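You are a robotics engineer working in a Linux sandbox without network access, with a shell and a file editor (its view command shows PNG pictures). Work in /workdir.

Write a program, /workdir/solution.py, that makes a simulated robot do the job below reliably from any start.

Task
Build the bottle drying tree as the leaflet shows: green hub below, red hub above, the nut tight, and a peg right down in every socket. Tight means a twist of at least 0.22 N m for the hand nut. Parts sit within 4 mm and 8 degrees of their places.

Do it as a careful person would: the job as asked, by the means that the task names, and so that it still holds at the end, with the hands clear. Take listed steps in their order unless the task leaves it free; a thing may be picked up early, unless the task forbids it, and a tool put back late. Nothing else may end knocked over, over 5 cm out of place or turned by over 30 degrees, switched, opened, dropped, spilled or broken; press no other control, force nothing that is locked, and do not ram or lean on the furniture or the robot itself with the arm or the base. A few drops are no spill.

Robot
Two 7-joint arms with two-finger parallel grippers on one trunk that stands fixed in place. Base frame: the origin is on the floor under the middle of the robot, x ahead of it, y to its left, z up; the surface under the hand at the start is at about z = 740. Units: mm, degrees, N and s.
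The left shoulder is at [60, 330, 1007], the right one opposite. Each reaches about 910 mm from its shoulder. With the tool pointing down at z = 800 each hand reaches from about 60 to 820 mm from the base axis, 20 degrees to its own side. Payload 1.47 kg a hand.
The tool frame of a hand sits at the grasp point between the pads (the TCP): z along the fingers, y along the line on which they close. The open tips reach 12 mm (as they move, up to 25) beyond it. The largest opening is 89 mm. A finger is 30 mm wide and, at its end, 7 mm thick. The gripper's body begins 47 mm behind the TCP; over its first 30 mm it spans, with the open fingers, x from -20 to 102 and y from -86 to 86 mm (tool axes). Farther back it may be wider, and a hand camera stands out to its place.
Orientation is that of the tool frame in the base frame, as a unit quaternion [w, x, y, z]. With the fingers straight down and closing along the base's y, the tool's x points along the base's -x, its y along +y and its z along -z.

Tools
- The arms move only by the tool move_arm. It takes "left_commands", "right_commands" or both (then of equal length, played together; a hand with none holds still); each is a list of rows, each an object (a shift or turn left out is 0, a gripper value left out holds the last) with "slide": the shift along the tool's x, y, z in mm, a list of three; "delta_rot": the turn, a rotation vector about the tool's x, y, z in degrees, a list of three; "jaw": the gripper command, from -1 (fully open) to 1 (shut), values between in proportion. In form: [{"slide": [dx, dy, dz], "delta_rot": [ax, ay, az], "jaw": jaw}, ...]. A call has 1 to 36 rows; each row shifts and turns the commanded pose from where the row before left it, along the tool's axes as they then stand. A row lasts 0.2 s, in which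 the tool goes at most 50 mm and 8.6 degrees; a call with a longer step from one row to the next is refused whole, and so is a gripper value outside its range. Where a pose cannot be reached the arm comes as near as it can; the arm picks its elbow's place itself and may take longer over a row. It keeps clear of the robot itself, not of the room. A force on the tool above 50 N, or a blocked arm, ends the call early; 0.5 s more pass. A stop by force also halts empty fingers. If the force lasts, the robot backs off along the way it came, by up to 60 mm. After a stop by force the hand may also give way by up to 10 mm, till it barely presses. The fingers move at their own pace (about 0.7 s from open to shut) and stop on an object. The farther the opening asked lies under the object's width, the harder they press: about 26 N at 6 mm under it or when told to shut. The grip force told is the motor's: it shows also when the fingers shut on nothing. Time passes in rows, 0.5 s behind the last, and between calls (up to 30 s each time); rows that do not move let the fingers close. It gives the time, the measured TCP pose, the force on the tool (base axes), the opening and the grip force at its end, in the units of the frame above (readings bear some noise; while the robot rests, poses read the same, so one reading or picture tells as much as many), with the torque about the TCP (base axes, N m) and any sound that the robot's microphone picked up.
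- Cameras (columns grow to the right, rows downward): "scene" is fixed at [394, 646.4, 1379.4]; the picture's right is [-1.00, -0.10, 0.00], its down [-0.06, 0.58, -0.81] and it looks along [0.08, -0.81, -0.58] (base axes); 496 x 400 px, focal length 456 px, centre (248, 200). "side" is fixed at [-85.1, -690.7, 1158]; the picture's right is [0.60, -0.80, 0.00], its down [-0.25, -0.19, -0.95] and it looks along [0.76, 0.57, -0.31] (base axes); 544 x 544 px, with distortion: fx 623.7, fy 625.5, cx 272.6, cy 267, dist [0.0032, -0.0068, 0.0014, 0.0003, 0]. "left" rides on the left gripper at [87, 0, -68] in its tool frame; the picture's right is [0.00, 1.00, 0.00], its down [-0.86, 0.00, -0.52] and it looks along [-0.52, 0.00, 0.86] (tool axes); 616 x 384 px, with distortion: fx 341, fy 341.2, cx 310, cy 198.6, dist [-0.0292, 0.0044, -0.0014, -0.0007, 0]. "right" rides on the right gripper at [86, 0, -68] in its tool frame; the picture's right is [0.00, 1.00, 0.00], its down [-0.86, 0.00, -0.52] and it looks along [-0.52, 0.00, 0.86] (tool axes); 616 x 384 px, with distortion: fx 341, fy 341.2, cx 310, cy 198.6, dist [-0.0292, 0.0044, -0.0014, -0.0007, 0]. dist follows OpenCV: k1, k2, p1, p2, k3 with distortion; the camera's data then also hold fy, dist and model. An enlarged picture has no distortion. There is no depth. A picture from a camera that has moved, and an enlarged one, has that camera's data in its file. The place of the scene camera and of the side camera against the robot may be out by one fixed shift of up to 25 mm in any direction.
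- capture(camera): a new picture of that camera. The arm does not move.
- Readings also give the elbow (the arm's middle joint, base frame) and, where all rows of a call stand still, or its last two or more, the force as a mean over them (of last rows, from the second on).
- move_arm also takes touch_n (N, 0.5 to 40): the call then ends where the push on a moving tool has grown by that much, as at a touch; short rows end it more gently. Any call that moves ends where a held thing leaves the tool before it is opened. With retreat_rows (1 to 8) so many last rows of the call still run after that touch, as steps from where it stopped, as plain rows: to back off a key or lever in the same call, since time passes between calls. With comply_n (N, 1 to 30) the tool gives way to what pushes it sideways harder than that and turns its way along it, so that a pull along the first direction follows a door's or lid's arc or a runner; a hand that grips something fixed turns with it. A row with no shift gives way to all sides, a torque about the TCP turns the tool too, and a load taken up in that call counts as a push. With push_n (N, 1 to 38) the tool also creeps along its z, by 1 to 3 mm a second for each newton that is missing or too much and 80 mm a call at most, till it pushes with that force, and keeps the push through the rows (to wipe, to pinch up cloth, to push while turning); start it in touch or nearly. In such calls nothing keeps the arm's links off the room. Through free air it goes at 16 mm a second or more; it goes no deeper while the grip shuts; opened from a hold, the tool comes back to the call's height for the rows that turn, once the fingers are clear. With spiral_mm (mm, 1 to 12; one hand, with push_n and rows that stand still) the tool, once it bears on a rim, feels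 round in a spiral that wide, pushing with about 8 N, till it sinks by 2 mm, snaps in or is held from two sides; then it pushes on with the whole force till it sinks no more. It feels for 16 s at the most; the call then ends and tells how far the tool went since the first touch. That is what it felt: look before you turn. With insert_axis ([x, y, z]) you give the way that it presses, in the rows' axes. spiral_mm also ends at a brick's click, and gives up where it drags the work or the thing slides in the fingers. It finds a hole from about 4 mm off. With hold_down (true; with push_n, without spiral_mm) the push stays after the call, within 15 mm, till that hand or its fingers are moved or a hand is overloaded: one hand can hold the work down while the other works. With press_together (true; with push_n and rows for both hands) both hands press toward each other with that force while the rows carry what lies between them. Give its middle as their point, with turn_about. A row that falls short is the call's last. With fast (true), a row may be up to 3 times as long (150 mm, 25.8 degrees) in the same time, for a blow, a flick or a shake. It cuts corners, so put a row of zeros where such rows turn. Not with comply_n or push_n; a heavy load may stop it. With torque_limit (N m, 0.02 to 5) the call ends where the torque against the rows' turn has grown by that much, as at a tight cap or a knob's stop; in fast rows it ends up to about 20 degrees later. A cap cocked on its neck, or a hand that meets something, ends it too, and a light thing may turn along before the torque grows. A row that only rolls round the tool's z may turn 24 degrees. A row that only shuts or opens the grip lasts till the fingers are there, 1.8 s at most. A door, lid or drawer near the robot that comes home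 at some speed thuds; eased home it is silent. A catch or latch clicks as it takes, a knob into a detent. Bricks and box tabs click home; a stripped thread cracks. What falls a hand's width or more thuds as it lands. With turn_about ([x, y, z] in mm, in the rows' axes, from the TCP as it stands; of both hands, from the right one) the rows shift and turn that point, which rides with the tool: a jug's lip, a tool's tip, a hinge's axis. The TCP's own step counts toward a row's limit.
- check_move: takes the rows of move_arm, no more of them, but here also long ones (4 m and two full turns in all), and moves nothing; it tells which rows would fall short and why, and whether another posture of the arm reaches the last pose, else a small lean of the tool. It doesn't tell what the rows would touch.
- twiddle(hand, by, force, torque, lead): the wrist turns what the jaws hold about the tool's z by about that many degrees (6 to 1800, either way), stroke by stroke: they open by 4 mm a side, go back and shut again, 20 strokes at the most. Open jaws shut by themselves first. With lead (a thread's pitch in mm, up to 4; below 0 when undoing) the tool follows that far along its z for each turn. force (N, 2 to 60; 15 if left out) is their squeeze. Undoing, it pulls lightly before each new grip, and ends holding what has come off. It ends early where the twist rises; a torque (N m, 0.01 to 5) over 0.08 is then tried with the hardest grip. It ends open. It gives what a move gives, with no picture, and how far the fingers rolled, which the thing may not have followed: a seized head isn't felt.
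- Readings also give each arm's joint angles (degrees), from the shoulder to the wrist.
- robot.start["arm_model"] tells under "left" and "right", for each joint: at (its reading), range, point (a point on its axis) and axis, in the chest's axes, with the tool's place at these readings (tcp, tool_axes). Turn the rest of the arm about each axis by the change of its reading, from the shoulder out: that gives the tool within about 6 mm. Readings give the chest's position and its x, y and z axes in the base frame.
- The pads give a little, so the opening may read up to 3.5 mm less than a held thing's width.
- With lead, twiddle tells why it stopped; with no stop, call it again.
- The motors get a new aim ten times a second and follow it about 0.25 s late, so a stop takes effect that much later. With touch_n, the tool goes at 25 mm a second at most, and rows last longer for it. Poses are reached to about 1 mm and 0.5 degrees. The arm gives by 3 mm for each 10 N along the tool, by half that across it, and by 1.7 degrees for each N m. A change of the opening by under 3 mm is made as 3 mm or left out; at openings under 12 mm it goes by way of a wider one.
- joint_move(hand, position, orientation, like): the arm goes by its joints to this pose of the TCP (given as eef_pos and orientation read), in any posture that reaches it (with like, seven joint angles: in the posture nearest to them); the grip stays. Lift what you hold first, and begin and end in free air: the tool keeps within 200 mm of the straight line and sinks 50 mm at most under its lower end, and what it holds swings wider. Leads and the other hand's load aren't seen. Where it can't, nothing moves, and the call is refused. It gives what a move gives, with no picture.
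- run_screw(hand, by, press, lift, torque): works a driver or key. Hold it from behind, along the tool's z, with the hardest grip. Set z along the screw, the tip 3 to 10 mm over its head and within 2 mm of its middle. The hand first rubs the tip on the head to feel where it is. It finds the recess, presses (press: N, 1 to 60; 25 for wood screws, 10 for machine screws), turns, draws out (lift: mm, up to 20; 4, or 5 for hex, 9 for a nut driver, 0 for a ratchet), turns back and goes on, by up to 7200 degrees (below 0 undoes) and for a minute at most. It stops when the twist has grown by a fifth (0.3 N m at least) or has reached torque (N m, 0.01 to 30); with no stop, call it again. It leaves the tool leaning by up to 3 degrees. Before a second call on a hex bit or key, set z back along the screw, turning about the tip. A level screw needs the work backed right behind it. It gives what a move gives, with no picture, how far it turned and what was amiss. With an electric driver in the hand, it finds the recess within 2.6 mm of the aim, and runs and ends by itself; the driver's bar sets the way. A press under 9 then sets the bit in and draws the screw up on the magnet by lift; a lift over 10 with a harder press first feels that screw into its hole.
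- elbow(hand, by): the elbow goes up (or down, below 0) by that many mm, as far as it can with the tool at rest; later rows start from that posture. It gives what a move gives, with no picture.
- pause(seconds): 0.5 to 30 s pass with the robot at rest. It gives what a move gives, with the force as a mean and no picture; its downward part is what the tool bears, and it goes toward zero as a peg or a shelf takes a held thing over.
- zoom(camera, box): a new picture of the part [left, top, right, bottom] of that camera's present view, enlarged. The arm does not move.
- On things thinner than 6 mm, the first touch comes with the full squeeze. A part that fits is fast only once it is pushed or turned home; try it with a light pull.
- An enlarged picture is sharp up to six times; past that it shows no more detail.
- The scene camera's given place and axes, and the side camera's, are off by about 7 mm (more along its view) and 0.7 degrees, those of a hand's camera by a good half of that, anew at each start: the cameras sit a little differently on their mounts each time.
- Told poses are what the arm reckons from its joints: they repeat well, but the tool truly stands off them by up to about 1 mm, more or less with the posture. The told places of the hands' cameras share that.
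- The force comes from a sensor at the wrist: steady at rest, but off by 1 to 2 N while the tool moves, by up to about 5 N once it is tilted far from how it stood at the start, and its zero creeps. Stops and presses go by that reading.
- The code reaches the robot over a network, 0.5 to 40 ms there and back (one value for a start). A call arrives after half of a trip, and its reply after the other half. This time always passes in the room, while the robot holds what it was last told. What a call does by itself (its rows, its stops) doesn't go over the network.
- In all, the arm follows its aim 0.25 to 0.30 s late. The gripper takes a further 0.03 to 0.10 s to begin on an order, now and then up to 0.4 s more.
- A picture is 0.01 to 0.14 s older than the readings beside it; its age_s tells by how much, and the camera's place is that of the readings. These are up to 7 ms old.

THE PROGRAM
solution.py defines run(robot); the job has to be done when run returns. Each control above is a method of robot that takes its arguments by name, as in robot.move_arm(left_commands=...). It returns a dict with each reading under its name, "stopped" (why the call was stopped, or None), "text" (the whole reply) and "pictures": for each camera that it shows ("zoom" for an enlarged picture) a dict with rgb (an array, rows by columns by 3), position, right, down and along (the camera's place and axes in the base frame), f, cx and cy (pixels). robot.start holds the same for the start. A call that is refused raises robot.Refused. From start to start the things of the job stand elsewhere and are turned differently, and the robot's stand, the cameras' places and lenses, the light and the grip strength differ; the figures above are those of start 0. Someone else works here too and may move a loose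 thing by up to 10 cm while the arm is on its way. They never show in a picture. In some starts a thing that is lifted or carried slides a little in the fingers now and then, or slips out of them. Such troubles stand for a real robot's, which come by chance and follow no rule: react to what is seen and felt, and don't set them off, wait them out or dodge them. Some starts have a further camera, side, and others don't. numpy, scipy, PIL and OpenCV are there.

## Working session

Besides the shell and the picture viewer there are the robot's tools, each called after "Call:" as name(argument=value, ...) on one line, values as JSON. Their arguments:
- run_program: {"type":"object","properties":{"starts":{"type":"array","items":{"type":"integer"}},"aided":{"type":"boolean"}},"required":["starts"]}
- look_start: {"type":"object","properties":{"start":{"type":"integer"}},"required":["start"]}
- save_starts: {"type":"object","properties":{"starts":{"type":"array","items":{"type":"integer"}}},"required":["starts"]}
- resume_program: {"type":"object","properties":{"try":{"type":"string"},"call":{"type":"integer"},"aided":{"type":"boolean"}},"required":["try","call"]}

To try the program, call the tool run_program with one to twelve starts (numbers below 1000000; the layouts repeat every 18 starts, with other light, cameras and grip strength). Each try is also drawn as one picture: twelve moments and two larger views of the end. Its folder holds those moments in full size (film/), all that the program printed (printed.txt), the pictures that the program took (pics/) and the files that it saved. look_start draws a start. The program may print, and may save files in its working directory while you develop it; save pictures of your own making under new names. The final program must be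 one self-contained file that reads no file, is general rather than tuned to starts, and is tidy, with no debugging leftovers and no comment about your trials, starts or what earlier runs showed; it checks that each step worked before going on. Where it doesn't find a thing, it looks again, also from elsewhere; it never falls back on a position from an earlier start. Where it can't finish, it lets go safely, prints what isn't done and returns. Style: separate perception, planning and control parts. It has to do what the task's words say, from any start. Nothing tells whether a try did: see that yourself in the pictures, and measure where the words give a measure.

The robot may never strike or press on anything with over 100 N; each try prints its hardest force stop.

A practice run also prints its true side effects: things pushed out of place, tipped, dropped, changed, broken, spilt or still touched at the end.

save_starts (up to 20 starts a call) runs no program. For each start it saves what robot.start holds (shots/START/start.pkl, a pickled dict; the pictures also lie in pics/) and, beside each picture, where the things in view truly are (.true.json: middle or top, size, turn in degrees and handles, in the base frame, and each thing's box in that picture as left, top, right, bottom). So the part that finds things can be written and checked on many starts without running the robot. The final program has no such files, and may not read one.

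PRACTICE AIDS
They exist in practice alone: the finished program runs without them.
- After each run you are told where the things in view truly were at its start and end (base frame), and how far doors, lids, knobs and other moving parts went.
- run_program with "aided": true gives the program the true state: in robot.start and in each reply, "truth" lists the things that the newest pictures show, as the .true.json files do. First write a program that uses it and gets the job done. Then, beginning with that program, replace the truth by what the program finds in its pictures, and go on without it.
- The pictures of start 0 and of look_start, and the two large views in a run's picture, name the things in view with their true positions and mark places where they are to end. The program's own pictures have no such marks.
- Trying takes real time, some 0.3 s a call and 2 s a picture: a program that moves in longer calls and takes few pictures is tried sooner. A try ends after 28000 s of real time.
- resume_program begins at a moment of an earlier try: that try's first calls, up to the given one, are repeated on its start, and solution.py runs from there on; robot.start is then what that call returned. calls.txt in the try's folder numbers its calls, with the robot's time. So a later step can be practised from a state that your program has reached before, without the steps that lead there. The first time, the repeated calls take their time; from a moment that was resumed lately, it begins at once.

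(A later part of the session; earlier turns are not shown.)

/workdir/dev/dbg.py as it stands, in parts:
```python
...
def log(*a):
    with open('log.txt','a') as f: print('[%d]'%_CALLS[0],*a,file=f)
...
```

```bash
cd /workdir && cat src/55_crew.py; cat dev/dbg.py; cat dev/lg.sh; cat dev/ed.py
```

```text
# Perches (x, y, yaw) of the left hand high over the table; the right hand's are their mirror images.
PERCH_Z = TABLE_Z + 390
WAITING_PLACE = (320, 400, 25)
LOOKOUTS = [(320, 400, 0), (420, 190, 0), (280, 180, -20), (400, 430, 20), (410, 300, -25)]


class Crew:
    """Both arms at the bench; takes them from place to place through free air."""

    def __init__(self, robot, bench):
        link = Link(robot)
        self.arms, self.bench = [Arm(link, "left"), Arm(link, "right")], bench

    def other(self, arm):
        return self.arms[arm is self.arms[0]]

    def held_by(self, arm):
        return next(iter(self.bench.riding_on(arm)), None)

    def has_dropped(self, arm):
        return self.held_by(arm) and not arm.holds(self.held_by(arm))

    def note_losses(self):
        for arm in filter(self.held_by, self.arms):
            arm.rest()
            if self.has_dropped(arm):
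                self.bench.lose(self.held_by(arm))

    def load(self, arm):
        part = self.held_by(arm)
        return part and part.balls(part.local)

    def obstacles(self, arm, without=()):
        other = self.other(arm)
        _, centres, radii = other.kinematics.link_balls(other.joints)
        balls = [self.bench.balls([*without, self.held_by(arm)]), np.c_[centres[0], radii + 25],
                 balls_at(place(other.pose, [20, 0, -70.0]), 110)]
        return Obstacles(np.vstack(balls), self.bench.planes(), column(70, -260, 0, 5, shift(arm.kinematics.shoulder)))

    def travel(self, arm, posture):
        for refused in range(4):
            paths = joint_paths(arm.kinematics, arm.joints, posture, arm.opening, self.obstacles(arm), self.load(arm))
            path = next(itertools.islice(paths, refused, None), None)
            if path is None:
                return False
            try:
                for step in path:
                    arm.swing_to(step)
            except NoWay:
                continue
            arm.rest()
            return True
        return False

    def rate(self, arm, routes, opening):
        """Less room is asked for here than in planning ahead, so that a slightly different grip spoils no plan."""
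        return rate_routes(arm.kinematics, routes, opening, self.obstacles(arm), self.load(arm), margin=0.0)

    def enter(self, arm, routes, opening, extra_cost=0.0):
        """Takes the arm to the first pose of the best of the routes; gives that route's number."""
        costs, postures = self.rate(arm, routes, opening)
        costs = costs + extra_cost + length(postures - arm.joints) / 800
        for _ in range(3):
            best = costs.argmin()
            if np.isfinite(costs[best]) and self.travel(arm, postures[best]):
                return best
            costs += 5 * np.exp(-length((postures - postures[best])[:, :6]) / 30)
        raise NoWay(f"there is no clear way for the {arm.side} arm")

    def handiest(self, arm, seats):
        """The seat to which the arm can best take what it holds, or None."""
        self.stand_back()
        part = self.held_by(arm)
        hold = inverse(part.local)
        costs = [self.rate(arm, put_routes(seat, hold[None]), opening_for(part.kind, hold))[0].min() for seat in seats]
        return seats[np.argmin(costs)] if np.isfinite(costs).any() else None

    def leeway(self, arm):
        """The two tool poses, up to 28 mm to either side, that the hand is free to go to."""
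        tools = arm.pose @ shift(np.outer(np.linspace(-28, 28, 9), Y))
        joints, reached = arm.kinematics.solve(tools, np.tile(arm.joints, (9, 1)))
        room = self.obstacles(arm).clearance(arm.kinematics, joints, arm.opening, self.load(arm))
        free = reached & (room > min(room[4] - 1, 7))
        return [tools[4 + side * np.cumprod(free[4 + side::side]).sum()] for side in (-1, 1)]

    def perch(self, arm, perch=WAITING_PLACE):
        (x, y, yaw), side = perch, np.sign(arm.kinematics.shoulder[1])
        tool = upright(x, side * y, PERCH_Z, side * yaw) @ FINGERS_DOWN
        if length(arm.pose[:3, 3] - tool[:3, 3]) > 15 or length(turn_of(inverse(tool) @ arm.pose)) > 5:
            self.enter(arm, tool[None, None], arm.opening)
        if not self.held_by(arm) and arm.opening < FULL_OPENING - 5:
            arm.open_to(FULL_OPENING)

    def stand_back(self):
        for arm in sorted(self.arms, key=lambda arm: -arm.pose[1, 3] * arm.kinematics.shoulder[1]):
            self.perch(arm)

    def lookouts(self):
        """Takes the cameras to ever more places high over the table; yields the arm each time."""
        self.stand_back()
        for lookout, arm in itertools.product(LOOKOUTS, self.arms):
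            with suppress(NoWay):
                self.perch(arm, lookout)
            yield arm

    def viewpoints(self, point, ranges, slants, arms=None, across=np.zeros(3)):
        """Aims a camera at the point from each range in turn, each time from another side; yields its arm.

        slants are the angles from the upright to choose from; across is a direction not to look along.
        """
        azimuths, slants = grid(ALL_ROUND, slants)
        aims = shift(point) @ spin(Z, azimuths) @ spin(X, 180 - slants)
        sight_lines = place(aims, np.outer(np.arange(60, min(ranges), 15), -Z))
        in_the_way = np.maximum(0, 1 - distances(sight_lines, self.bench.balls()).min(1) / 25)
        costs = 4 * (aims[:, :3, 2] @ across) ** 2 + 4 * in_the_way
        for distance in ranges:
            arm, chosen = self.aim(arms or self.arms, aims @ shift(-distance * Z), costs)
            if arm:
                costs += 6 * np.exp(-length(turn_of(inverse(aims[chosen]) @ aims)) / 45)
                yield arm

    def aim(self, arms, cameras, costs):
        """Brings the nearest camera that can get there to one of those poses; gives its arm and the pose's number."""
        middle = cameras[:, :3, 3].mean(0)
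        for arm in sorted(arms, key=lambda arm: (bool(self.held_by(arm)), length(arm.pose[:3, 3] - middle))):
            with suppress(NoWay):
                self.perch(self.other(arm))
                return arm, self.enter(arm, (cameras @ inverse(arm.mount))[:, None], arm.opening, costs)
        return None, None



# ---------------- debugging (development only) ----------------
import pickle, time, os, sys
np.set_printoptions(precision=2,suppress=True,linewidth=200)
def six(T): return np.r_[T[:3,3],turn_of(T)]
_SPENT={}; _N=[0]; _CALLS=[0]; _T0=time.time(); _JOB=[None]; _ZOOMS=[0]
_KINDS=(GREEN_HUB,RED_HUB,SPACER,NUT,PEG,BLOCK,DISH,POST,LEAFLET)
def log(*a):
    with open('log.txt','a') as f: print('[%d]'%_CALLS[0],*a,file=f)
_call=Link.call
def _counted(self,control,**k):
    _CALLS[0]+=1
    t=time.time()
    try: r=_call(self,control,**k); _SPENT[control]=_SPENT.get(control,0)+time.time()-t
    except NoWay as e: log('REFUSED',e); raise
    if r.get('stopped'): log('      stop:',control,'touch' if 'changed by as much' in r['stopped'] else r['stopped'][:200])
    if control=='twiddle': log('      twiddle',r.get('fingers rolled'),r.get('strokes'),r[k['hand']+'_eef_pos'])
    for key in r:
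        if 'sound' in key or 'heard' in key: log('      SOUND',key,r[key])
    if control=='zoom': _ZOOMS[0]+=1
    return r
Link.call=_counted
def _kn(shape): return next((k.name for k in _KINDS if k.shape is shape),None)
def _show(how,views,shape,pose,sup,guess=None,pivot=np.eye(4),span=None):
    name=_kn(shape)
    os.makedirs('fit',exist_ok=True); _N[0]+=1
    for j,v in enumerate(views):
        im=(255*(v.plain/255)**0.7).astype('u1')
        for p in v.edges_of(shape,pose)[1]: cv2.circle(im,(int(p[0]*16),int(p[1]*16)),14,(0,255,255),-1,cv2.LINE_AA,4)
        cv2.putText(im,'%d [%d] %s %.2f'%(_N[0],_CALLS[0],name,sup),(5,20),0,0.7,(255,255,255),2)
        cv2.imwrite('fit/%03d_%d_%s.jpg'%(_N[0],j,name.replace(' ','')),im[...,::-1],[1,80])
    with open('fits.pkl','ab') as f: pickle.dump(dict(n=_N[0],how=how,call=_CALLS[0],name=name,pose=pose,sup=sup,guess=guess,pivot=pivot,span=span,
        views=[dict(zoom=v.zoom,pose=v.pose,opening=v.opening,wood=v.rgb.shape[2]==4,blockers=[(_kn(s),p) for s,p in v.blockers]) for v in views]),f)
    log('   '+how,_N[0],name,'sup %.2f'%sup,'at',pose[:3,3],'yaw %.1f op %.1f'%(yaw_of(pose),views[-1].opening),*(['d',six(inverse(guess@pivot)@pose@pivot)] if how=='fit' else ['axis',pose[:3,2]]))
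_loc=locate
def locate(views,shape,guess,*a):
    pose,sup=_loc(views,shape,guess,*a); _show('fit',views,shape,pose,sup,guess.pose,guess.pivot,guess.span); return pose,sup
_lt=locate_tumbled
def locate_tumbled(views,kind,spot,reach):
    pose,sup=_lt(views,kind,spot,reach); _show('tumbled',views,kind.shape,pose,sup,spot,span=reach); return pose,sup
_vf=Arm.view_from
def _v(self,p):
    v=_vf(self,p); v.opening=self.opening; v.plain=v.rgb; v.zoom=_ZOOMS[0]; return v
Arm.view_from=_v
def _name(x):
    if isinstance(x,Arm): return x.side
    if isinstance(x,Thing): return '%s%s'%(x.kind.name,x.pose[:3,3].round())
    if isinstance(x,Kind): return x.name
    if isinstance(x,Errand): return 'errand(%.2f %s %s tilt %.0f to %s)'%(x.cost,x.arm.side,_name(x.part),np.degrees(np.arctan2(x.hold[2,0],-x.hold[2,2])),_name(x.seat))
    if isinstance(x,(int,float)): return '%.2f'%x
    if isinstance(x,np.ndarray) and x.shape==(4,4): return str(six(x))
    if isinstance(x,tuple): return ' '.join(map(_name,x))
    return ''
def _trace(owner,names):
    for n in names.split():
        def w(f,n):
            def g(*a,**k):
                if n not in('feed','twist_felt'): log('>',n,*map(_name,a))
                t=time.process_time()
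                r=f(*a,**k)
                if n=='feed': log('   feed to %.1f -> %.1f'%(a[4],r),'F',rotate(inverse(a[3].pose),a[1].reading('mean force')-a[5]),'off',six(inverse(a[3].pose)@a[2].pose),'op %.1f'%a[1].opening)
                elif n=='errands': log('< errands',len(r),'cpu %.1f'%(time.process_time()-t))
                elif r is not None: log('<',n,_name(r))
                return r
            return g
        if owner is None: globals()[n]=w(globals()[n],n)
        else: setattr(owner,n,w(getattr(owner,n),n))
_trace(None,'solve_mount'); _trace(Scout,'survey calibrate inspect_tree inspect height_in track_down take_bearings inspect_held'); _trace(Fitter,'pick set_down slide_on screw_on plug_in feed press_home let_go')
_trace(Arm,'tighten twist_felt'); _trace(Job,'put_by plan_relay leave'); _trace(Bench,'regain lose')
_rest=Arm.rest
def _r(self):
    F=_rest(self); f=sys._getframe(1); L=f.f_locals
    if f.f_code.co_name=='feed' and 'line' in L:
        with open('feed.txt','a') as o: print('[%d]'%_CALLS[0],L['part'].kind.name,'at',six(inverse(L['seat'].pose)@L['part'].pose)[:3].round(1),'F',rotate(inverse(L['seat'].pose),F-L['idle']).round(1),file=o)
    if f.f_code.co_name=='twist_felt':
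        with open('feed.txt','a') as o: print('[%d]'%_CALLS[0],'twist',self.pose[:3,3].round(1),'%.1f'%yaw_of(self.pose),'F',F.round(1),'M',self.reading('moment'),self.opening,file=o)
    return F
Arm.rest=_r
def _state():
    job=_JOB[0]; T=job.bench.things
    return dict(call=_CALLS[0],outline=job.bench.outline,things=[(t.kind.name,t.local,t.holder.side if isinstance(t.holder,Arm) else T.index(t.holder) if t.holder else None,t.astray) for t in T],
                arms={a.side:dict(joints=a.joints,opening=a.opening,mount=a.mount,pose=a.pose,kin=a.kinematics.__dict__) for a in job.crew.arms},done=[T.index(t) for t in job.done])
_enter=Crew.enter
def _e(self,arm,routes,opening,extra_cost=0.0):
    try: return _enter(self,arm,routes,opening,extra_cost)
    except NoWay:
        log('   enter failed: feasible',np.isfinite(self.rate(arm,routes,opening)[0]).sum(),'of',len(routes),'now clear %.1f'%self.obstacles(arm).clearance(arm.kinematics,arm.joints,arm.opening,self.load(arm))[0])
        with open('noway.pkl','ab') as f: pickle.dump(dict(_state(),arm=arm.side,routes=routes,opening=opening),f)
        raise
Crew.enter=_e
_si=Setback.__init__
def _s(self,*a):
    _si(self,*a); log('SETBACK',*a)
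    if _JOB[0]:
        with open('states.pkl','ab') as f: pickle.dump(_state(),f)
Setback.__init__=_s
_ji=Job.__init__
def _j(self,robot): _ji(self,robot); _JOB[0]=self
Job.__init__=_j
_run=run
def run(robot):
    try: _run(robot)
    finally: log('real time %.0f'%(time.time()-_T0),{k:round(v) for k,v in _SPENT.items()},'cpu',time.process_time(),time.strftime('%H:%M:%S'))
#!/bin/bash
# lg.sh run from to
awk -v a=$2 -v b=$3 '{n=substr($1,2)+0; if(n>=a&&n<=b) print}' /workdir/runs/$1*/log.txt | tr -s ' ' | cut -c1-${4:-150}
def sub(path, old, new):
    path='/workdir/'+path
    s=open(path).read(); assert s.count(old)==1,(path,old[:50],s.count(old)); open(path,'w').write(s.replace(old,new))
```

```bash
cd /workdir && ls runs | tail -20; grep -n "press_home" runs/0*/log.txt | head -40
```

```text
020_start37
020_start38
020_start41
020_start43
020_start45
020_start52
021_start54
021_start55
021_start57
021_start59
021_start61
021_start65
022_start56
022_start58
022_start60
022_start62
022_start63
022_start64
022_start66
022_start70
runs/015_start22/log.txt:237:[822] > press_home  peg[652.  55. 891.] peg[652.  58. 888.]
runs/015_start22/log.txt:248:[861] > press_home  peg[652.  50. 896.] peg[652.  58. 888.]
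runs/015_start24/log.txt:157:[508] > press_home  peg[561. 168. 790.] peg[562. 167. 788.]
runs/015_start24/log.txt:201:[661] > press_home  peg[567. 139. 790.] peg[568. 140. 788.]
runs/015_start24/log.txt:258:[866] > press_home  peg[584. 137. 891.] peg[584. 139. 889.]
runs/015_start27/log.txt:218:[723] > press_home  peg[661.  78. 890.] peg[659.  78. 888.]
runs/015_start27/log.txt:226:[747] > press_home  peg[661.  78. 890.] peg[658.  78. 888.]
runs/015_start30/log.txt:248:[825] > press_home  peg[519. -54. 890.] peg[519. -56. 889.]
runs/017_start43/log.txt:314:[1051] > press_home  peg[382.  44. 894.] peg[382.  39. 889.]
runs/017_start43/log.txt:317:[1067] < press_home 7.12
runs/017_start43/log.txt:328:[1090] > press_home  peg[383.  45. 894.] peg[383.  40. 889.]
runs/017_start43/log.txt:331:[1106] < press_home 6.32
runs/017_start43/log.txt:343:[1132] > press_home  peg[383.  45. 894.] peg[383.  40. 889.]
runs/017_start43/log.txt:346:[1145] < press_home 6.10
runs/017_start43/log.txt:357:[1168] > press_home  peg[384.  45. 894.] peg[384.  40. 889.]
runs/017_start43/log.txt:360:[1181] < press_home 5.48
runs/017_start44/log.txt:211:[665] > press_home  peg[452. 209. 790.] peg[451. 208. 788.]
runs/017_start44/log.txt:212:[681] < press_home 0.29
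runs/017_start44/log.txt:244:[792] > press_home  peg[442. 171. 890.] peg[442. 173. 888.]
runs/017_start44/log.txt:245:[810] < press_home 0.73
runs/017_start44/log.txt:261:[867] > press_home  peg[462. 195. 891.] peg[459. 195. 888.]
runs/017_start44/log.txt:262:[881] < press_home -0.09
runs/017_start44/log.txt:293:[993] > press_home  peg[436. 215. 891.] peg[437. 212. 888.]
runs/017_start44/log.txt:296:[1005] < press_home 3.72
runs/017_start44/log.txt:307:[1024] > press_home  peg[437. 214. 891.] peg[437. 211. 888.]
runs/017_start44/log.txt:310:[1036] < press_home 3.25
runs/017_start44/log.txt:321:[1055] > press_home  peg[437. 214. 891.] peg[437. 211. 888.]
runs/017_start44/log.txt:323:[1066] < press_home 1.43
runs/021_start61/log.txt:335:[982] > press_home  peg[365.   6. 790.] peg[366.   7. 788.]
runs/021_start61/log.txt:371:[1033] > press_home  peg[366.   6. 791.] peg[367.   7. 789.]
runs/021_start61/log.txt:407:[1084] > press_home  peg[366.   6. 791.] peg[367.   7. 789.]
runs/021_start61/log.txt:443:[1135] > press_home  peg[366.   6. 791.] peg[367.   7. 789.]
runs/021_start61/log.txt:479:[1186] > press_home  peg[365.   6. 791.] peg[367.   7. 789.]
runs/022_start56/log.txt:320:[1027] > press_home  peg[637.  40. 792.] peg[635.  41. 788.]
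runs/022_start56/log.txt:323:[1073] < press_home 1.04
```

```bash
cd /workdir && cat src/45_errands.py
```

```text
# ======================================================================================
# Planning: grips, and which arm takes which part where
# ======================================================================================


def grips(height, azimuths, tilts, pads=((0, 10),)):
    """Holds, which are tool poses in a part's frame: a point (x, z) of the pads lies on the part's axis at height.

    A positive tilt raises the camera's side of the hand.
    """
    azimuths, tilts = grid(azimuths, tilts)
    aims = shift(height * Z) @ spin(Z, azimuths) @ FINGERS_DOWN @ spin(Y, tilts)
    return np.vstack([aims @ shift([-x, 0, -z]) for x, z in pads])


def rolls(kind):
    """Evenly spread turns about a part's axis that all differ; a round part has only one."""
    return np.arange(0, kind.period % 360 or 1, 15.0)


def tipped(tip, azimuths):
    """Turns that tip a part over, toward and away from each of the azimuths."""
    tips, azimuths = grid([tip, -tip], azimuths)
    return spin(Y, tips) @ spin(Z, -azimuths)


# For fitting, the post has to pass the gripper's body, the nut has to turn about the tool's z,
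# and a peg must not hide its own tip from the camera.
QUARTER, ALL_ROUND = np.arange(0, 90, 22.5), np.arange(0, 360, 20.0)
FITTING_GRIPS = {GREEN_HUB: grips(58, QUARTER, [-42, -48]), SPACER: grips(31, QUARTER, [-36, -44]),
                 RED_HUB: grips(57, QUARTER, [0, -15, -30, -45]), NUT: grips(14, [0], [0], [(0, 14)]),
                 PEG: grips(98, [0], [-45, -30, -15, 0, 15, 30, 65])}
# Only the end or a corner of the pads gets round a peg that lies flat.
FALLEN_PEG_GRIPS = np.vstack([FITTING_GRIPS[PEG], grips(85, [0], [-90, 90], [(0, 21.3)]),
                              grips(100, [0], [-60, -45, -30], [(12.5, 22.3)]),
                              grips(85, [0], [55, 70], [(-12.5, 22.1)])])
# Where on its axis a part may be gripped only to shift it, and how it can rest on its way to standing upright.
GRIP_HEIGHTS = {GREEN_HUB: (48, 57), RED_HUB: (48, 57), SPACER: (14, 35), NUT: (8, 17), PEG: (50, 112)}
RESTS = {GREEN_HUB: [tipped(57, [0, 90]), tipped(124, [0, 90])],
         RED_HUB: [tipped(57, [45, 135]), tipped(124, [45, 135])],
         SPACER: [tipped(90, rolls(SPACER))], NUT: [tipped(90, rolls(NUT)), tipped(180, [0])], PEG: [tipped(90, [0])]}
LOOK_DISTANCE, LEAVE_DISTANCE, LIFT, HOVER = 80.0, 60.0, 60.0, 18.0


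def twins(kind):
    """The turns about its own axis that leave a part looking the same."""
    return spin(Z, ALL_ROUND if kind is PEG else np.arange(0, 360, kind.period))


def likenesses(part):
    """The twins, and for a fallen part whose ends are alike also those turned end for end."""
    reversible = part.tumbled and part.kind in (PEG, SPACER)
    return np.vstack([twins(part.kind)] + reversible * [end_for_end(part.kind) @ twins(part.kind)])


def backed_off(tools, distance):
    return tools @ shift(-distance * Z)


def width_in(kind, hold):
    """A part is gripped by its sides, by its ends or by one of its sockets."""
    if kind.mouths and length(place(hold, 16 * Z)[:2]) > 20:
        return SOCKET_WIDTH
    return kind.height if abs(hold[2, 1]) > 0.7 else kind.width


def opening_for(kind, hold):
    return width_in(kind, hold) + (12 if kind is NUT else 18)


def awkwardness(holds):
    """Grows as a hold leans, and as the part's axis passes wide of the pads' middle."""
    return (angle_between(holds[:, :3, 2], -Z) / 100) ** 2 + (length(place(holds, 10 * Z)[:, :2]) / 12) ** 2


def sample_grips(kind, count):
    """Yields sets of random holds: by the part's sides, then by its ends or by a socket."""
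    random = np.random.default_rng(0)
    azimuths, tilts = spin(Z, random.choice(rolls(kind), count)), spin(Y, random.uniform(-180, 180, count))
    pads = np.c_[random.uniform(-12, 12, count), np.zeros(count), 22 - 12 * random.random(count) ** 2]
    round_axis = azimuths @ FINGERS_DOWN @ tilts @ shift(-pads)
    yield shift(np.outer(random.uniform(*GRIP_HEIGHTS[kind], count), Z)) @ round_axis
    if kind in (SPACER, NUT):
        yield shift(kind.height / 2 * Z) @ azimuths @ spin(X, 90) @ tilts @ shift(-1.35 * pads)
    for mouth in kind.mouths[:1]:
        holds = mouth @ shift(-10 * Z) @ spin(Z, 90.0 * random.integers(4, size=count)) @ round_axis
        yield holds[Obstacles(kind.balls).hand_clearance(holds, SOCKET_WIDTH + 3) > 0]


def shifting_grips(part, obstacles):
    """Yields sets of holds for which there is room round the part as it lies."""
    poses = part.pose @ likenesses(part)
    for holds in sample_grips(part.kind, 80000 // len(poses)):
        opening = opening_for(part.kind, holds[0])
        room = np.max([obstacles.hand_clearance(pose @ holds, opening) for pose in poses], 0)
        if (room > MARGIN).any():
            yield holds[room > MARGIN][:300]


def way_out(part):
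    return Z if part.holder is None else part.pose[:3, 2]


def pick_routes(part, holds):
    """Routes [hold, likeness]: look, come near, lift, grip."""
    tools = part.pose @ likenesses(part)[None] @ holds[:, None]
    lifted = shift(LIFT * way_out(part)) @ tools
    return np.stack([backed_off(tools, LOOK_DISTANCE), backed_off(tools, 30), lifted, tools], 2)


def put_routes(seat, holds):
    """Routes [hold, twin]: hover, half way in, leave, home."""
    tools = twins(seat.kind)[None] @ seat.lie @ holds[:, None]
    heights = (seat.depth + HOVER, seat.depth / 2, 0) if seat.holder else (HOVER, HOVER / 2, 4)
    above, half_way, home = (seat.pose @ shift(height * Z) @ tools for height in heights)
    return np.stack([above, half_way, backed_off(home, LEAVE_DISTANCE), home], 2)


# The shut finger tips on a peg's end: flat, or with the edge that leads.
PRESSING_HOLDS = np.vstack([grips(PEG_LENGTH, ALL_ROUND, [tilt], [(-14.5 * np.sign(tilt), tip_reach(0))])
                            for tilt in (0, -25, 25, -50, 50, -70, 70)])


def press_routes(seat, gap):
    """Routes [hold]: stand off, come to within gap of the seated peg's end, press."""
    return np.stack([seat.pose @ shift(height * Z) @ PRESSING_HOLDS for height in (gap + 20, gap)], 1)


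@dataclass
class Errand:
    """An arm takes a part by a hold that also serves to put it in a seat."""
    cost: float
    arm: object = None
    part: Thing = None
    hold: np.ndarray = None
    seat: Seat = None


def plan_errands(arms, obstacles_for, parts, seats, holds, failed):
    """The cheapest errand for each seat (rows) and part (columns).

    obstacles_for(arm, without) gives obstacles. Holds cost more each time that they were used in a failed errand.
    """
    table = [[Errand(np.inf) for _ in parts] for _ in seats]
    opening = opening_for(parts[0].kind, holds[0])
    for arm in arms:
        dislike = awkwardness(holds) + sum((holds == e.hold).all((1, 2)) for e in failed if e.arm is arm)
        picks = [rate_routes(arm.kinematics, pick_routes(part, holds), opening, obstacles_for(arm, []))[0].min(1)
                 for part in parts]
        usable = np.flatnonzero(np.isfinite(picks).any(0))
        for row, seat in zip(table, seats if len(usable) else []):
            puts = rate_routes(arm.kinematics, put_routes(seat, holds[usable]), opening,
                               obstacles_for(arm, parts if len(parts) == 1 else []))[0].min(1)
            for i, part in enumerate(parts):
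                costs = (picks[i] + dislike)[usable] + puts + length(part.middle - arm.kinematics.shoulder) / 1000
                if costs.min() < row[i].cost:
                    row[i] = Errand(costs.min(), arm, part, holds[usable[costs.argmin()]], seat)
    return table


def share_out(table):
    """Errands for as many seats as can be served, each with a part of its own, at the least cost in all."""
    rows, columns = linear_sum_assignment([[min(errand.cost, 100.0) for errand in row] for row in table])
    return [table[i][j] for i, j in zip(rows, columns) if table[i][j].arm]
```

```bash
cd /workdir && sed -n 300,328p runs/022_start56/log.txt | tr -s ' ' | cut -c1-170; awk '{n=substr($1,2)+0; if(n>=985&&n<=1075) print}' runs/022_start56/feed.txt | tr -s ' '
```

```text
[949] > pick errand(1.14 right peg[ 613. -307. 745.] tilt 30 to peg[634. 41. 789.]) 60.00
[954] fit 143 peg sup 1.00 at [ 612.6 -306.5 745.24] yaw -62.0 op 28.8 d [-0.04 -0.03 0.24 0.01 -0.32 -0. ]
[957] fit 144 peg sup 0.94 at [ 612.25 -306.4 745.16] yaw -62.0 op 28.8 d [-0.26 -0.27 -0.07 0.06 -0.03 0. ]
[960] fit 145 peg sup 0.86 at [ 612.01 -306.32 744.75] yaw -62.0 op 28.8 d [-0.18 -0.17 -0.42 -0.1 0.24 0. ]
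[962] > plug_in right peg[ 613. -306. 805.] peg[634. 41. 789.]
[965] INJECT slide, truly [-48.37 1.16 95.07 0.21 150.28 -0.24]
[965] > take_bearings right peg[674. 43. 802.] green hub[618. 53. 774.]
[973] fit 146 peg sup 0.40 at [-30.09 0.02 121.17] yaw 179.8 op 11.2 d [-0.61 0.21 0.19 0.5 0.29 0. ]
[973] fit 147 peg sup 0.62 at [-56.2 0.42 105.85] yaw 179.9 op 11.2 d [ -0.38 0.29 4.33 -14.23 0.19 -0. ]
[973] fit 148 green hub sup 0.83 at [619.01 52.6 773.9 ] yaw 9.7 op 11.2 d [ 0.55 -0.08 -0.29 -0. 0. 0.58]
[985] feed to 21.0 -> 20.7 F [0.05 0.02 0.02] off [ 0.71 0.3 20.66 -0.24 -0.08 -0.01] op 11.2
[996] stop: move_arm touch
[998] stop: move_arm touch
[999] feed to -8.0 -> 7.1 F [-0.12 0.16 0.32] off [ 0.54 0.12 7.13 -0.21 0.02 0.02] op 11.2
[1009] feed to 1.0 -> 0.7 F [ 0.72 -0.31 6.19] off [-0.07 0.3 0.72 -0.21 0.28 -0.03] op 11.2
[1021] feed to -9.0 -> -9.1 F [ 0.21 -0.11 6.49] off [-0.46 0.62 -9.1 -0.05 0.48 -0.04] op 11.2
[1021] > let_go right peg[630. 45. 781.]
[1024] > height_in peg[635. 41. 788.] peg[635. 41. 788.]
[1027] fit 149 peg sup 0.86 at [637.18 39.8 791.54] yaw -148.3 op 28.8 d [-0.01 -0.09 4.26 -0.16 -0.26 0. ]
[1027] < height_in 4.26
[1027] > press_home peg[637. 40. 792.] peg[635. 41. 788.]
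[1071] stop: move_arm touch
[1072] feed to -4.0 -> 1.0 F [0.39 0.11 1.46] off [-7.31 2.68 1.04 0.91 3. 0.4 ] op 0.0
[1073] < press_home 1.04
[1073] > inspect_tree 
[1077] fit 150 red hub sup 0.90 at [618.46 53.36 873.68] yaw -81.6 op 0.0 d [-0.45 -0.35 -0.29 -0. -0.01 0.26]
[1077] > inspect green hub[619. 53. 774.]
[1087] fit 151 green hub sup 0.90 at [618.8 52.92 773.5 ] yaw 9.9 op 0.0 d [ 0.19 -0.1 -0.35 -0.01 0. -0.11]
[1091] > pick errand(0.85 right peg[ 526. -268. 745.] tilt -15 to peg[608. 37. 788.]) 60.00
[985] peg at [ 0.7 0.3 20.7] F [0. 0. 0.]
[987] peg at [ 0.7 0.3 20.7] F [0. 0. 0.]
[989] peg at [ 0.6 0.1 17.6] F [0.1 0.1 0. ]
[991] peg at [ 1. 0.3 14.1] F [0.1 0.1 0. ]
[993] peg at [ 0.8 0.6 11.3] F [ 0.1 -0.1 -0. ]
[995] peg at [ 1. -0. 8.7] F [1.2 0.2 1.1]
[997] peg at [0.3 0.1 7.2] F [-0.1 0.2 0.6]
[999] peg at [0.5 0.1 7.1] F [-0.1 0.2 0.3]
[1000] peg at [0.5 0.1 7.1] F [-0. 0.1 -0.2]
[1002] peg at [0.5 0.2 7.1] F [0.6 0.1 3.3]
[1004] peg at [0.6 0.5 5.9] F [0.9 0.3 5.6]
[1006] peg at [0.4 0.3 4. ] F [ 1.2 -0.1 6.4]
[1008] peg at [-0.1 0.3 0.7] F [ 0.7 -0.3 6.2]
[1009] peg at [-0.1 0.3 0.7] F [ 0.7 -0.3 6.2]
[1010] peg at [-0.1 0.4 0.6] F [ 0.7 -0.3 6.2]
[1012] peg at [-0.3 0.6 -1.4] F [ 1.3 -0.3 6.6]
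[1014] peg at [-0.2 0.2 -3.4] F [ 0.2 -0.1 6.5]
[1016] peg at [-0. 0.4 -4.9] F [-0.2 0.1 6.4]
[1018] peg at [-0.3 0.3 -7.7] F [ 0.7 -0.3 6.5]
[1020] peg at [-0.5 0.6 -9.1] F [ 0.2 -0.1 6.6]
[1021] peg at [-0.5 0.6 -9.1] F [ 0.2 -0.1 6.5]
[1042] peg at [0.1 0.6 4.5] F [-0.1 0. 3.7]
[1044] peg at [-0.8 0.7 4.3] F [0. 0.1 6. ]
[1046] peg at [-0.7 1. 2.6] F [-0.2 -0.2 6. ]
[1048] peg at [-0.6 1.2 0.9] F [ 0.1 -0.2 7.1]
[1050] peg at [-1.4 0.8 0.7] F [0.3 0.1 9.5]
[1052] peg at [-1. 0.9 0.7] F [ 0.6 -0.3 11.1]
[1054] peg at [-3.1 1. 0.9] F [ 0.8 -0.5 13.2]
[1056] peg at [-2.5 1.5 0.9] F [ 0.7 -0.1 15. ]
[1058] peg at [-3.8 1. 0.8] F [ 0.8 0.2 17.2]
[1060] peg at [-3.9 1.8 0.8] F [ 0.6 0.4 18.6]
[1062] peg at [-4.2 1.7 0.7] F [ 0.3 0.3 21.2]
[1064] peg at [-5.3 1.6 0.7] F [ 0.8 0.3 23.4]
[1066] peg at [-6.1 1.7 0.5] F [ 0.6 0.1 25.5]
[1068] peg at [-6.6 1.7 0.5] F [ 1. -0.6 27.3]
[1070] peg at [-6.5 2.7 0.7] F [ 0.9 -0.1 30. ]
[1072] peg at [-7.3 2.7 1. ] F [0.4 0.1 1.5]
```

```bash
cd /workdir && ls runs | head -70 | tr '\n' ' '; sed -n 322,345p runs/021_start61/log.txt | tr -s ' ' | cut -c1-170
```

```text
002_start0 003_start0 004_start0 005_start0 006_start0 007_start12 007_start15 008_start10 008_start13 008_start14 008_start17 008_start2 008_start4 008_start5 008_start7 008_start8 008_start9 009_start0 010_start0 011_start0 012_start1 013_start1 014_start20 014_start25 014_start30 015_start20 015_start21 015_start22 015_start23 015_start24 015_start25 015_start26 015_start27 015_start30 016_start0 016_start1 016_start10 016_start12 016_start2 016_start4 016_start5 016_start7 016_start8 016_start9 017_start39 017_start40 017_start43 017_start44 017_start45 017_start52 018_start43 019_start52 020_start21 020_start36 020_start37 020_start38 020_start41 020_start43 020_start45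 020_start52 021_start54 021_start55 021_start57 021_start59 021_start61 021_start65 022_start56 022_start58 022_start60 022_start62 [926] INJECT slide, truly [-25.3 -0.07 104.43 0.51 165.17 0.32]
[926] > take_bearings left peg[345. 10. 818.] green hub[381. 20. 774.]
[934] fit 158 peg sup 0.38 at [-47.25 0.65 113.54] yaw 179.5 op 11.2 d [-0.02 0.69 -0.13 0.06 -0.39 -0. ]
[934] fit 159 peg sup 0.83 at [-30.09 -0.3 110.68] yaw 179.6 op 11.2 d [ 0.65 -4.97 8.96 9.87 0.44 0. ]
[934] fit 160 green hub sup 0.84 at [380.57 20.27 773.88] yaw 177.1 op 11.2 d [ 0.14 -0.02 -0.11 -0.01 -0. 0.06]
[944] feed to 21.0 -> 21.3 F [ 0.3 -0.29 0.05] off [-0.31 -0.12 21.3 -0.23 -0.06 -0.24] op 11.2
[953] feed to -8.0 -> 13.0 F [0.03 0.13 4.06] off [-0.2 -0.16 13.03 -0.23 -0.06 -0.24] op 11.2
[965] feed to 1.0 -> 0.6 F [-1.16 0.74 5.98] off [-0.78 -0.28 0.57 -0.21 0.45 -0.25] op 11.2
[973] feed to -4.0 -> -4.8 F [-0.99 0.84 6.2 ] off [-0.84 -0.34 -4.84 -0.18 0.24 -0.15] op 11.2
[973] > let_go left peg[369. 9. 785.]
[976] > height_in peg[366. 7. 788.] peg[366. 7. 788.]
[982] fit 161 peg sup 0.91 at [364.84 6.1 790.43] yaw 107.6 op 28.9 d [ 0.04 -0.05 2.72 1.25 1.8 -0. ]
[982] < height_in 2.72
[982] > press_home peg[365. 6. 790.] peg[366. 7. 788.]
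[994] SETBACK joint_move was refused: it found no way there; nothing moved
[994] REFUSED joint_move was refused: it found no way there; nothing moved
[995] SETBACK joint_move was refused: it found no way there; nothing moved
[995] REFUSED joint_move was refused: it found no way there; nothing moved
[997] SETBACK joint_move was refused: it found no way there; nothing moved
[997] REFUSED joint_move was refused: it found no way there; nothing moved
[999] SETBACK joint_move was refused: it found no way there; nothing moved
[999] REFUSED joint_move was refused: it found no way there; nothing moved
[1000] SETBACK joint_move was refused: it found no way there; nothing moved
[1000] REFUSED joint_move was refused: it found no way there; nothing moved
```

```bash
cd /workdir && python3 - <<'E'
import glob,re,collections
d=collections.defaultdict(list)
for f in sorted(glob.glob('runs/02*/log.txt'))+sorted(glob.glob('runs/017*/log.txt')):
    ctx=None
    for l in open(f):
        m=re.match(r'\[\d+\] > (\w+)',l)
        if m: ctx=m.group(1)
        m=re.match(r'\[\d+\]\s+fit (\d+) (.*) sup (\S+)',l)
        if m and ctx=='survey': d[m.group(2)].append((float(m.group(3)),f[5:16],m.group(1)))
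for k,v in d.items():
    v.sort(); print(k,len(v),[x for x in v if 0.5<x[0]<0.72][:14])
E
```

```text
dish 112 [(0.65, '021_start54', '77'), (0.66, '022_start64', '103'), (0.69, '017_start43', '153'), (0.7, '017_start43', '169'), (0.7, '017_start43', '174'), (0.7, '020_start36', '20'), (0.7, '020_start43', '126'), (0.7, '021_start55', '162'), (0.7, '021_start61', '142'), (0.7, '021_start61', '172'), (0.7, '021_start61', '177'), (0.7, '021_start61', '20'), (0.7, '022_start64', '16'), (0.71, '017_start43', '180')]
block 217 [(0.53, '020_start41', '1'), (0.7, '022_start56', '132'), (0.7, '022_start56', '25'), (0.71, '017_start40', '7'), (0.71, '022_start56', '176')]
green hub 62 []
spacer 74 []
nut 87 [(0.54, '022_start66', '14')]
red hub 73 []
```

```bash
cd /workdir && grep -n "twiddle\|twist_felt\|tighten\|screw_on" runs/022_start60/log.txt | tr -s ' ' | cut -c1-140 | awk '{printf "%s | ", $0} NR%3==0{print ""}'; echo; grep twist runs/022_start60/feed.txt | awk 'NR%8==0' | tr -s ' ' | cut -c1-120; cat runs/022_start60/printed.txt | head -30
```

```text
211:[673] > screw_on left nut[642. 2. 799.] nut[579. 158. 934.] | 233:[746] > screw_on left nut[625. -25. 800.] nut[579. 158. 934.] | 241:[775] twiddle 970.0 6 [578.5, 157.8, 966.7] | 
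242:[776] twiddle 900.0 6 [579.2, 157.7, 963.4] | 243:[777] stop: twiddle the twist at the wrist rose to the torque asked for | 244:[777] twiddle 284.0 4 [579.0, 157.4, 963.6] | 
245:[777] > tighten left 0.31 8.00 | 246:[790] < twist_felt 0.00 | 247:[798] < twist_felt 0.20 | 
248:[804] < twist_felt 0.21 | 249:[810] < twist_felt 0.12 | 250:[816] < twist_felt 0.08 | 
251:[822] < twist_felt 0.05 | 252:[828] < twist_felt 0.13 | 253:[834] < twist_felt 0.11 | 
254:[840] < twist_felt 0.08 | 255:[846] < twist_felt 0.07 | 256:[852] < twist_felt -0.01 | 
257:[858] < twist_felt -0.02 | 258:[864] < twist_felt -0.06 | 259:[870] < twist_felt 0.11 | 
260:[876] < twist_felt 0.19 | 261:[882] < twist_felt 0.24 | 262:[888] < twist_felt 0.25 | 
263:[894] < twist_felt 0.25 | 264:[900] < twist_felt 0.23 | 265:[906] < twist_felt 0.29 | 
266:[912] < twist_felt 0.29 | 267:[918] < twist_felt 0.22 | 268:[924] < twist_felt 0.19 | 
269:[930] < twist_felt 0.30 | 270:[936] < twist_felt 0.24 | 271:[942] < twist_felt 0.25 | 
272:[948] < twist_felt 0.21 | 273:[948] < tighten 0.27 | 506:[1747] real time 3038 {'pause': 761, 'capture': 29, 'joint_move': 1003, 'zoom': 170, 'move_arm': 563, 'twiddle': 211} cpu 268.586380012  | 

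[786] twist [579. 157.4 963.6] -66.3 F [-0.8 -0.8 0.8] M [ 0.09 -0.14 0. ] 58.0
[798] twist [579. 157.4 963.4] -68.4 F [-4.1 0.1 8.1] M [0.23 0. 0.01] 38.8
[810] twist [579.1 157.3 963. ] -72.8 F [-1.6 -0.6 7.3] M [ 0.2 -0.29 0.08] 38.8
[822] twist [578.8 157.5 962.1] -77.1 F [-1.6 -0. 7.5] M [ 0.15 0.15 -0.04] 38.4
[834] twist [578.7 158. 961.3] -81.6 F [-1.5 -0.3 7.1] M [ 0.23 -0.19 0.06] 38.0
[846] twist [578.5 157.9 960.6] -86.0 F [-1.8 -0.7 7.3] M [ 0.1 -0.1 0.03] 37.6
[858] twist [578.7 157.3 959.8] -90.8 F [ 0.2 -1. 7.8] M [ 0.06 0.03 -0.07] 36.5
[870] twist [578.6 157.4 958.9] -94.8 F [ 0.5 -1.1 7.7] M [ 0.18 0.17 -0.04] 35.5
[882] twist [578.5 157.1 958.1] -98.9 F [ 0.7 -1.6 7.2] M [-0.05 -0.4 0.25] 35.9
[894] twist [578.6 157.3 957. ] -103.4 F [-0.4 -2.6 7.7] M [0.23 0.12 0.11] 35.9
[906] twist [578.5 157.3 956.4] -107.7 F [ 0.1 -1.4 7.7] M [ 0.15 -0.04 0.11] 36.9
[918] twist [578.6 157.1 955.5] -112.0 F [-2.4 -0.3 8.4] M [ 0.03 -0.13 0.13] 37.2
[930] twist [578.4 157.2 954.4] -116.7 F [-2.6 -0.4 8.5] M [ 0.14 -0.21 0.32] 37.6
[942] twist [578.5 157.6 953.4] -121.1 F [-0.1 -1.4 8.1] M [0.3 0.14 0.15] 38.0
Setback with the green hub on the post: injected drop of the green hub
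Setback with the spacer on the post: injected drop of the spacer
Setback with the red hub on the post: injected drop of the red hub
Setback with the nut tight: injected drop of the nut
The nut took a twist of 0.27 N m.
Setback with peg 1 in the green hub: the peg does not show in its place
Setback with peg 2 in the green hub: injected drop of the peg
Setback with peg 3 in the green hub: injected drop of the peg
Setback with peg 3 in the green hub: no hand can get at the peg
Setback with peg 3 in the green hub: no hand can get at the peg
Setback with peg 3 in the green hub: no hand can get at the peg
Setback with peg 3 in the green hub: no hand can get at the peg
Not done: peg 3 in the green hub
```

```bash
cd /workdir && grep -h "took a twist" runs/0[12]*/printed.txt | sort | uniq -c
```

```text
      1 Setback with the nut tight: the nut took a twist of only 0.27 N m
      1 Setback with the nut tight: the nut took a twist of only 0.29 N m
      1 The nut took a twist of 0.27 N m.
      2 The nut took a twist of 0.32 N m.
      4 The nut took a twist of 0.33 N m.
      2 The nut took a twist of 0.35 N m.
      4 The nut took a twist of 0.38 N m.
      1 The nut took a twist of 0.39 N m.
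      1 The nut took a twist of 0.40 N m.
```

```bash
cd /workdir && ls runs/022_start60; sed -n '775,780p;792,794p' runs/022_start60/calls.txt | cut -c1-400; for r in runs/02[012]*; do echo -n "$r: "; awk '/> tighten/{f=1} f&&/twist_felt/{printf "%s ",$4} /< tighten/{f=0}' $r/log.txt; echo -n " | op "; grep twist $r/feed.txt 2>/dev/null| awk 'NR==13{printf "%s ",$NF} END{print $NF}'; done
```

```text
calls.txt
feed.txt
film
film.png
fit
fits.pkl
log.txt
pics
printed.txt
solution.py
states.pkl
775 1216.8 s twiddle
776 1280.2 s twiddle
777 1316.3 s twiddle
778 1317.1 s move_arm
779 1318.2 s pause
780 1319.2 s pause
792 1332.3 s move_arm
793 1333.3 s pause
794 1334.1 s move_arm
runs/020_start21: 0.02 0.14 0.10 0.08 -0.04 0.00 -0.02 -0.08 0.15 0.26 0.27 0.27 0.29 0.27 0.27 0.30 0.26 0.27 0.25 0.25 0.25 0.25 0.19 0.26 0.21 0.20 0.20 0.16 0.14 0.11 -0.01 0.01 -0.10 -0.07 -0.10 0.20 0.29 0.29 0.29 -0.01 0.26 0.25 0.22 0.24 0.22 0.21 0.21 0.22 0.17 0.20 0.15 0.11 0.11 0.00 -0.00 -0.07 -0.06 -0.12 0.15 0.27 0.26 0.27 0.31 0.24 0.30 0.27 0.27 0.29 0.25 0.25 0.25 0.22 0.26 0.19 0.21 0.23 0.18 0.15 -0.01 0.32 0.31 0.33 0.29 0.30 0.29 0.28 0.32 0.28 0.27 0.27 0.28 0.25 0.26 0.24 0.23 0.22 0.22 0.19 0.21 0.16 0.13 0.08 0.03 -0.06 -0.06 -0.15 0.02 0.31 0.33 0.37 0.32 0.32 0.30 0.29 0.27 0.31 0.32  | op 38.3 37.1
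runs/020_start36: -0.00 0.27 0.30 0.28 0.31 0.38 0.33 0.30 0.44 0.41  | op 35.9 36.3
runs/020_start37: -0.00 0.24 0.31 0.30 0.32 0.34 0.24 0.35 0.29 0.31 0.30 0.29 0.28 0.30 0.29 0.24 0.25 0.27 0.27 0.23 0.26 0.24 0.23 0.23 0.20 0.14 0.20 0.17 0.07 0.15 0.01 -0.03 -0.08 0.14 0.32 0.37 0.43 0.37  | op 37.2 36.0
runs/020_start38: 0.00 -0.03 0.10 0.22 0.24 0.29 0.29 0.29 0.31 0.35 0.30 0.31 0.29 0.36 0.33 0.37 0.37 0.42  | op 36.0 36.8
runs/020_start41: 0.01 0.26 0.30 0.28 0.25 0.28 0.25 0.26 0.27 0.23 0.24 0.25 0.23 0.23 0.24 0.24 0.25 0.25 0.20 0.20 0.21 0.14 0.16 0.14 0.07 0.03 -0.04 -0.08 0.04 0.26 0.34 0.38 0.39 0.38 0.35 0.34 0.43 0.37 0.34  | op 37.7 36.8
runs/020_start43: 0.02 0.32 0.32 0.35 0.31 0.33 0.32 0.31 0.31 0.36 0.35 0.31 0.30 0.35 0.35 0.31 0.32 0.34 0.29 0.33 0.28 0.27 0.26 0.27 0.27 0.27 0.23 0.20 0.20 0.17 0.02 -0.01 -0.01 -0.08 0.13 0.43 0.39 0.43  | op 36.7 36.0
runs/020_start45: -0.00 0.24 0.22 0.26 0.25 0.22 0.25 0.26 0.23 0.23 0.19 0.19 0.20 0.17 0.15 0.13 0.06 0.06 -0.00 -0.03 -0.10 -0.02 0.29 0.36 0.38 0.37 0.40  | op 37.9 36.0
runs/020_start52: -0.02 0.04 0.09 0.09 0.00 0.01 -0.07 -0.05 0.05 0.24 0.02 0.17 0.19 0.24 0.27 0.24 0.37 0.31 0.23 0.36 0.32 0.29 0.30 0.27 0.32 0.31 0.28 0.34 0.31 0.33 0.31 0.31 0.35 0.31 0.30 0.29 0.23 0.27 0.32  | op 38.3 37.7
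runs/021_start54:  | op 
runs/021_start55: -0.00 -0.05 -0.06 -0.11 -0.08 -0.04 0.14 0.19 0.24 0.28 0.33 0.33  | op 38.1 36.0
runs/021_start57:  | op 
runs/021_start59:  | op 
runs/021_start61: -0.00 -0.14 0.14 0.25 0.34 0.25 0.27 0.37 0.36  | op 36.4 36.9
runs/021_start65:  | op 
runs/022_start56: 0.01 0.23 0.27 0.30 0.37 0.36  | op 36.0 36.4
runs/022_start58: -0.06 -0.08 -0.05 -0.11 -0.19 -0.14 0.01 0.13 0.15 0.21 0.20 0.23 0.29 0.28  | op 38.1 36.0
runs/022_start60: 0.00 0.20 0.21 0.12 0.08 0.05 0.13 0.11 0.08 0.07 -0.01 -0.02 -0.06 0.11 0.19 0.24 0.25 0.25 0.23 0.29 0.29 0.22 0.19 0.30 0.24 0.25 0.21  | op 38.8 38.4
runs/022_start62: -0.00 0.30 0.18 0.22 0.28 0.38 0.30  | op 35.9 35.9
runs/022_start63:  | op 
runs/022_start64:  | op 
runs/022_start66: -0.01 0.16 0.21 0.17 0.13 0.09 0.07 0.10 0.16 0.06 0.01 0.01 -0.18 0.05 0.16 0.20 0.23 0.24 0.31 0.34 0.32  | op 38.9 36.1
runs/022_start70:  | op 
```

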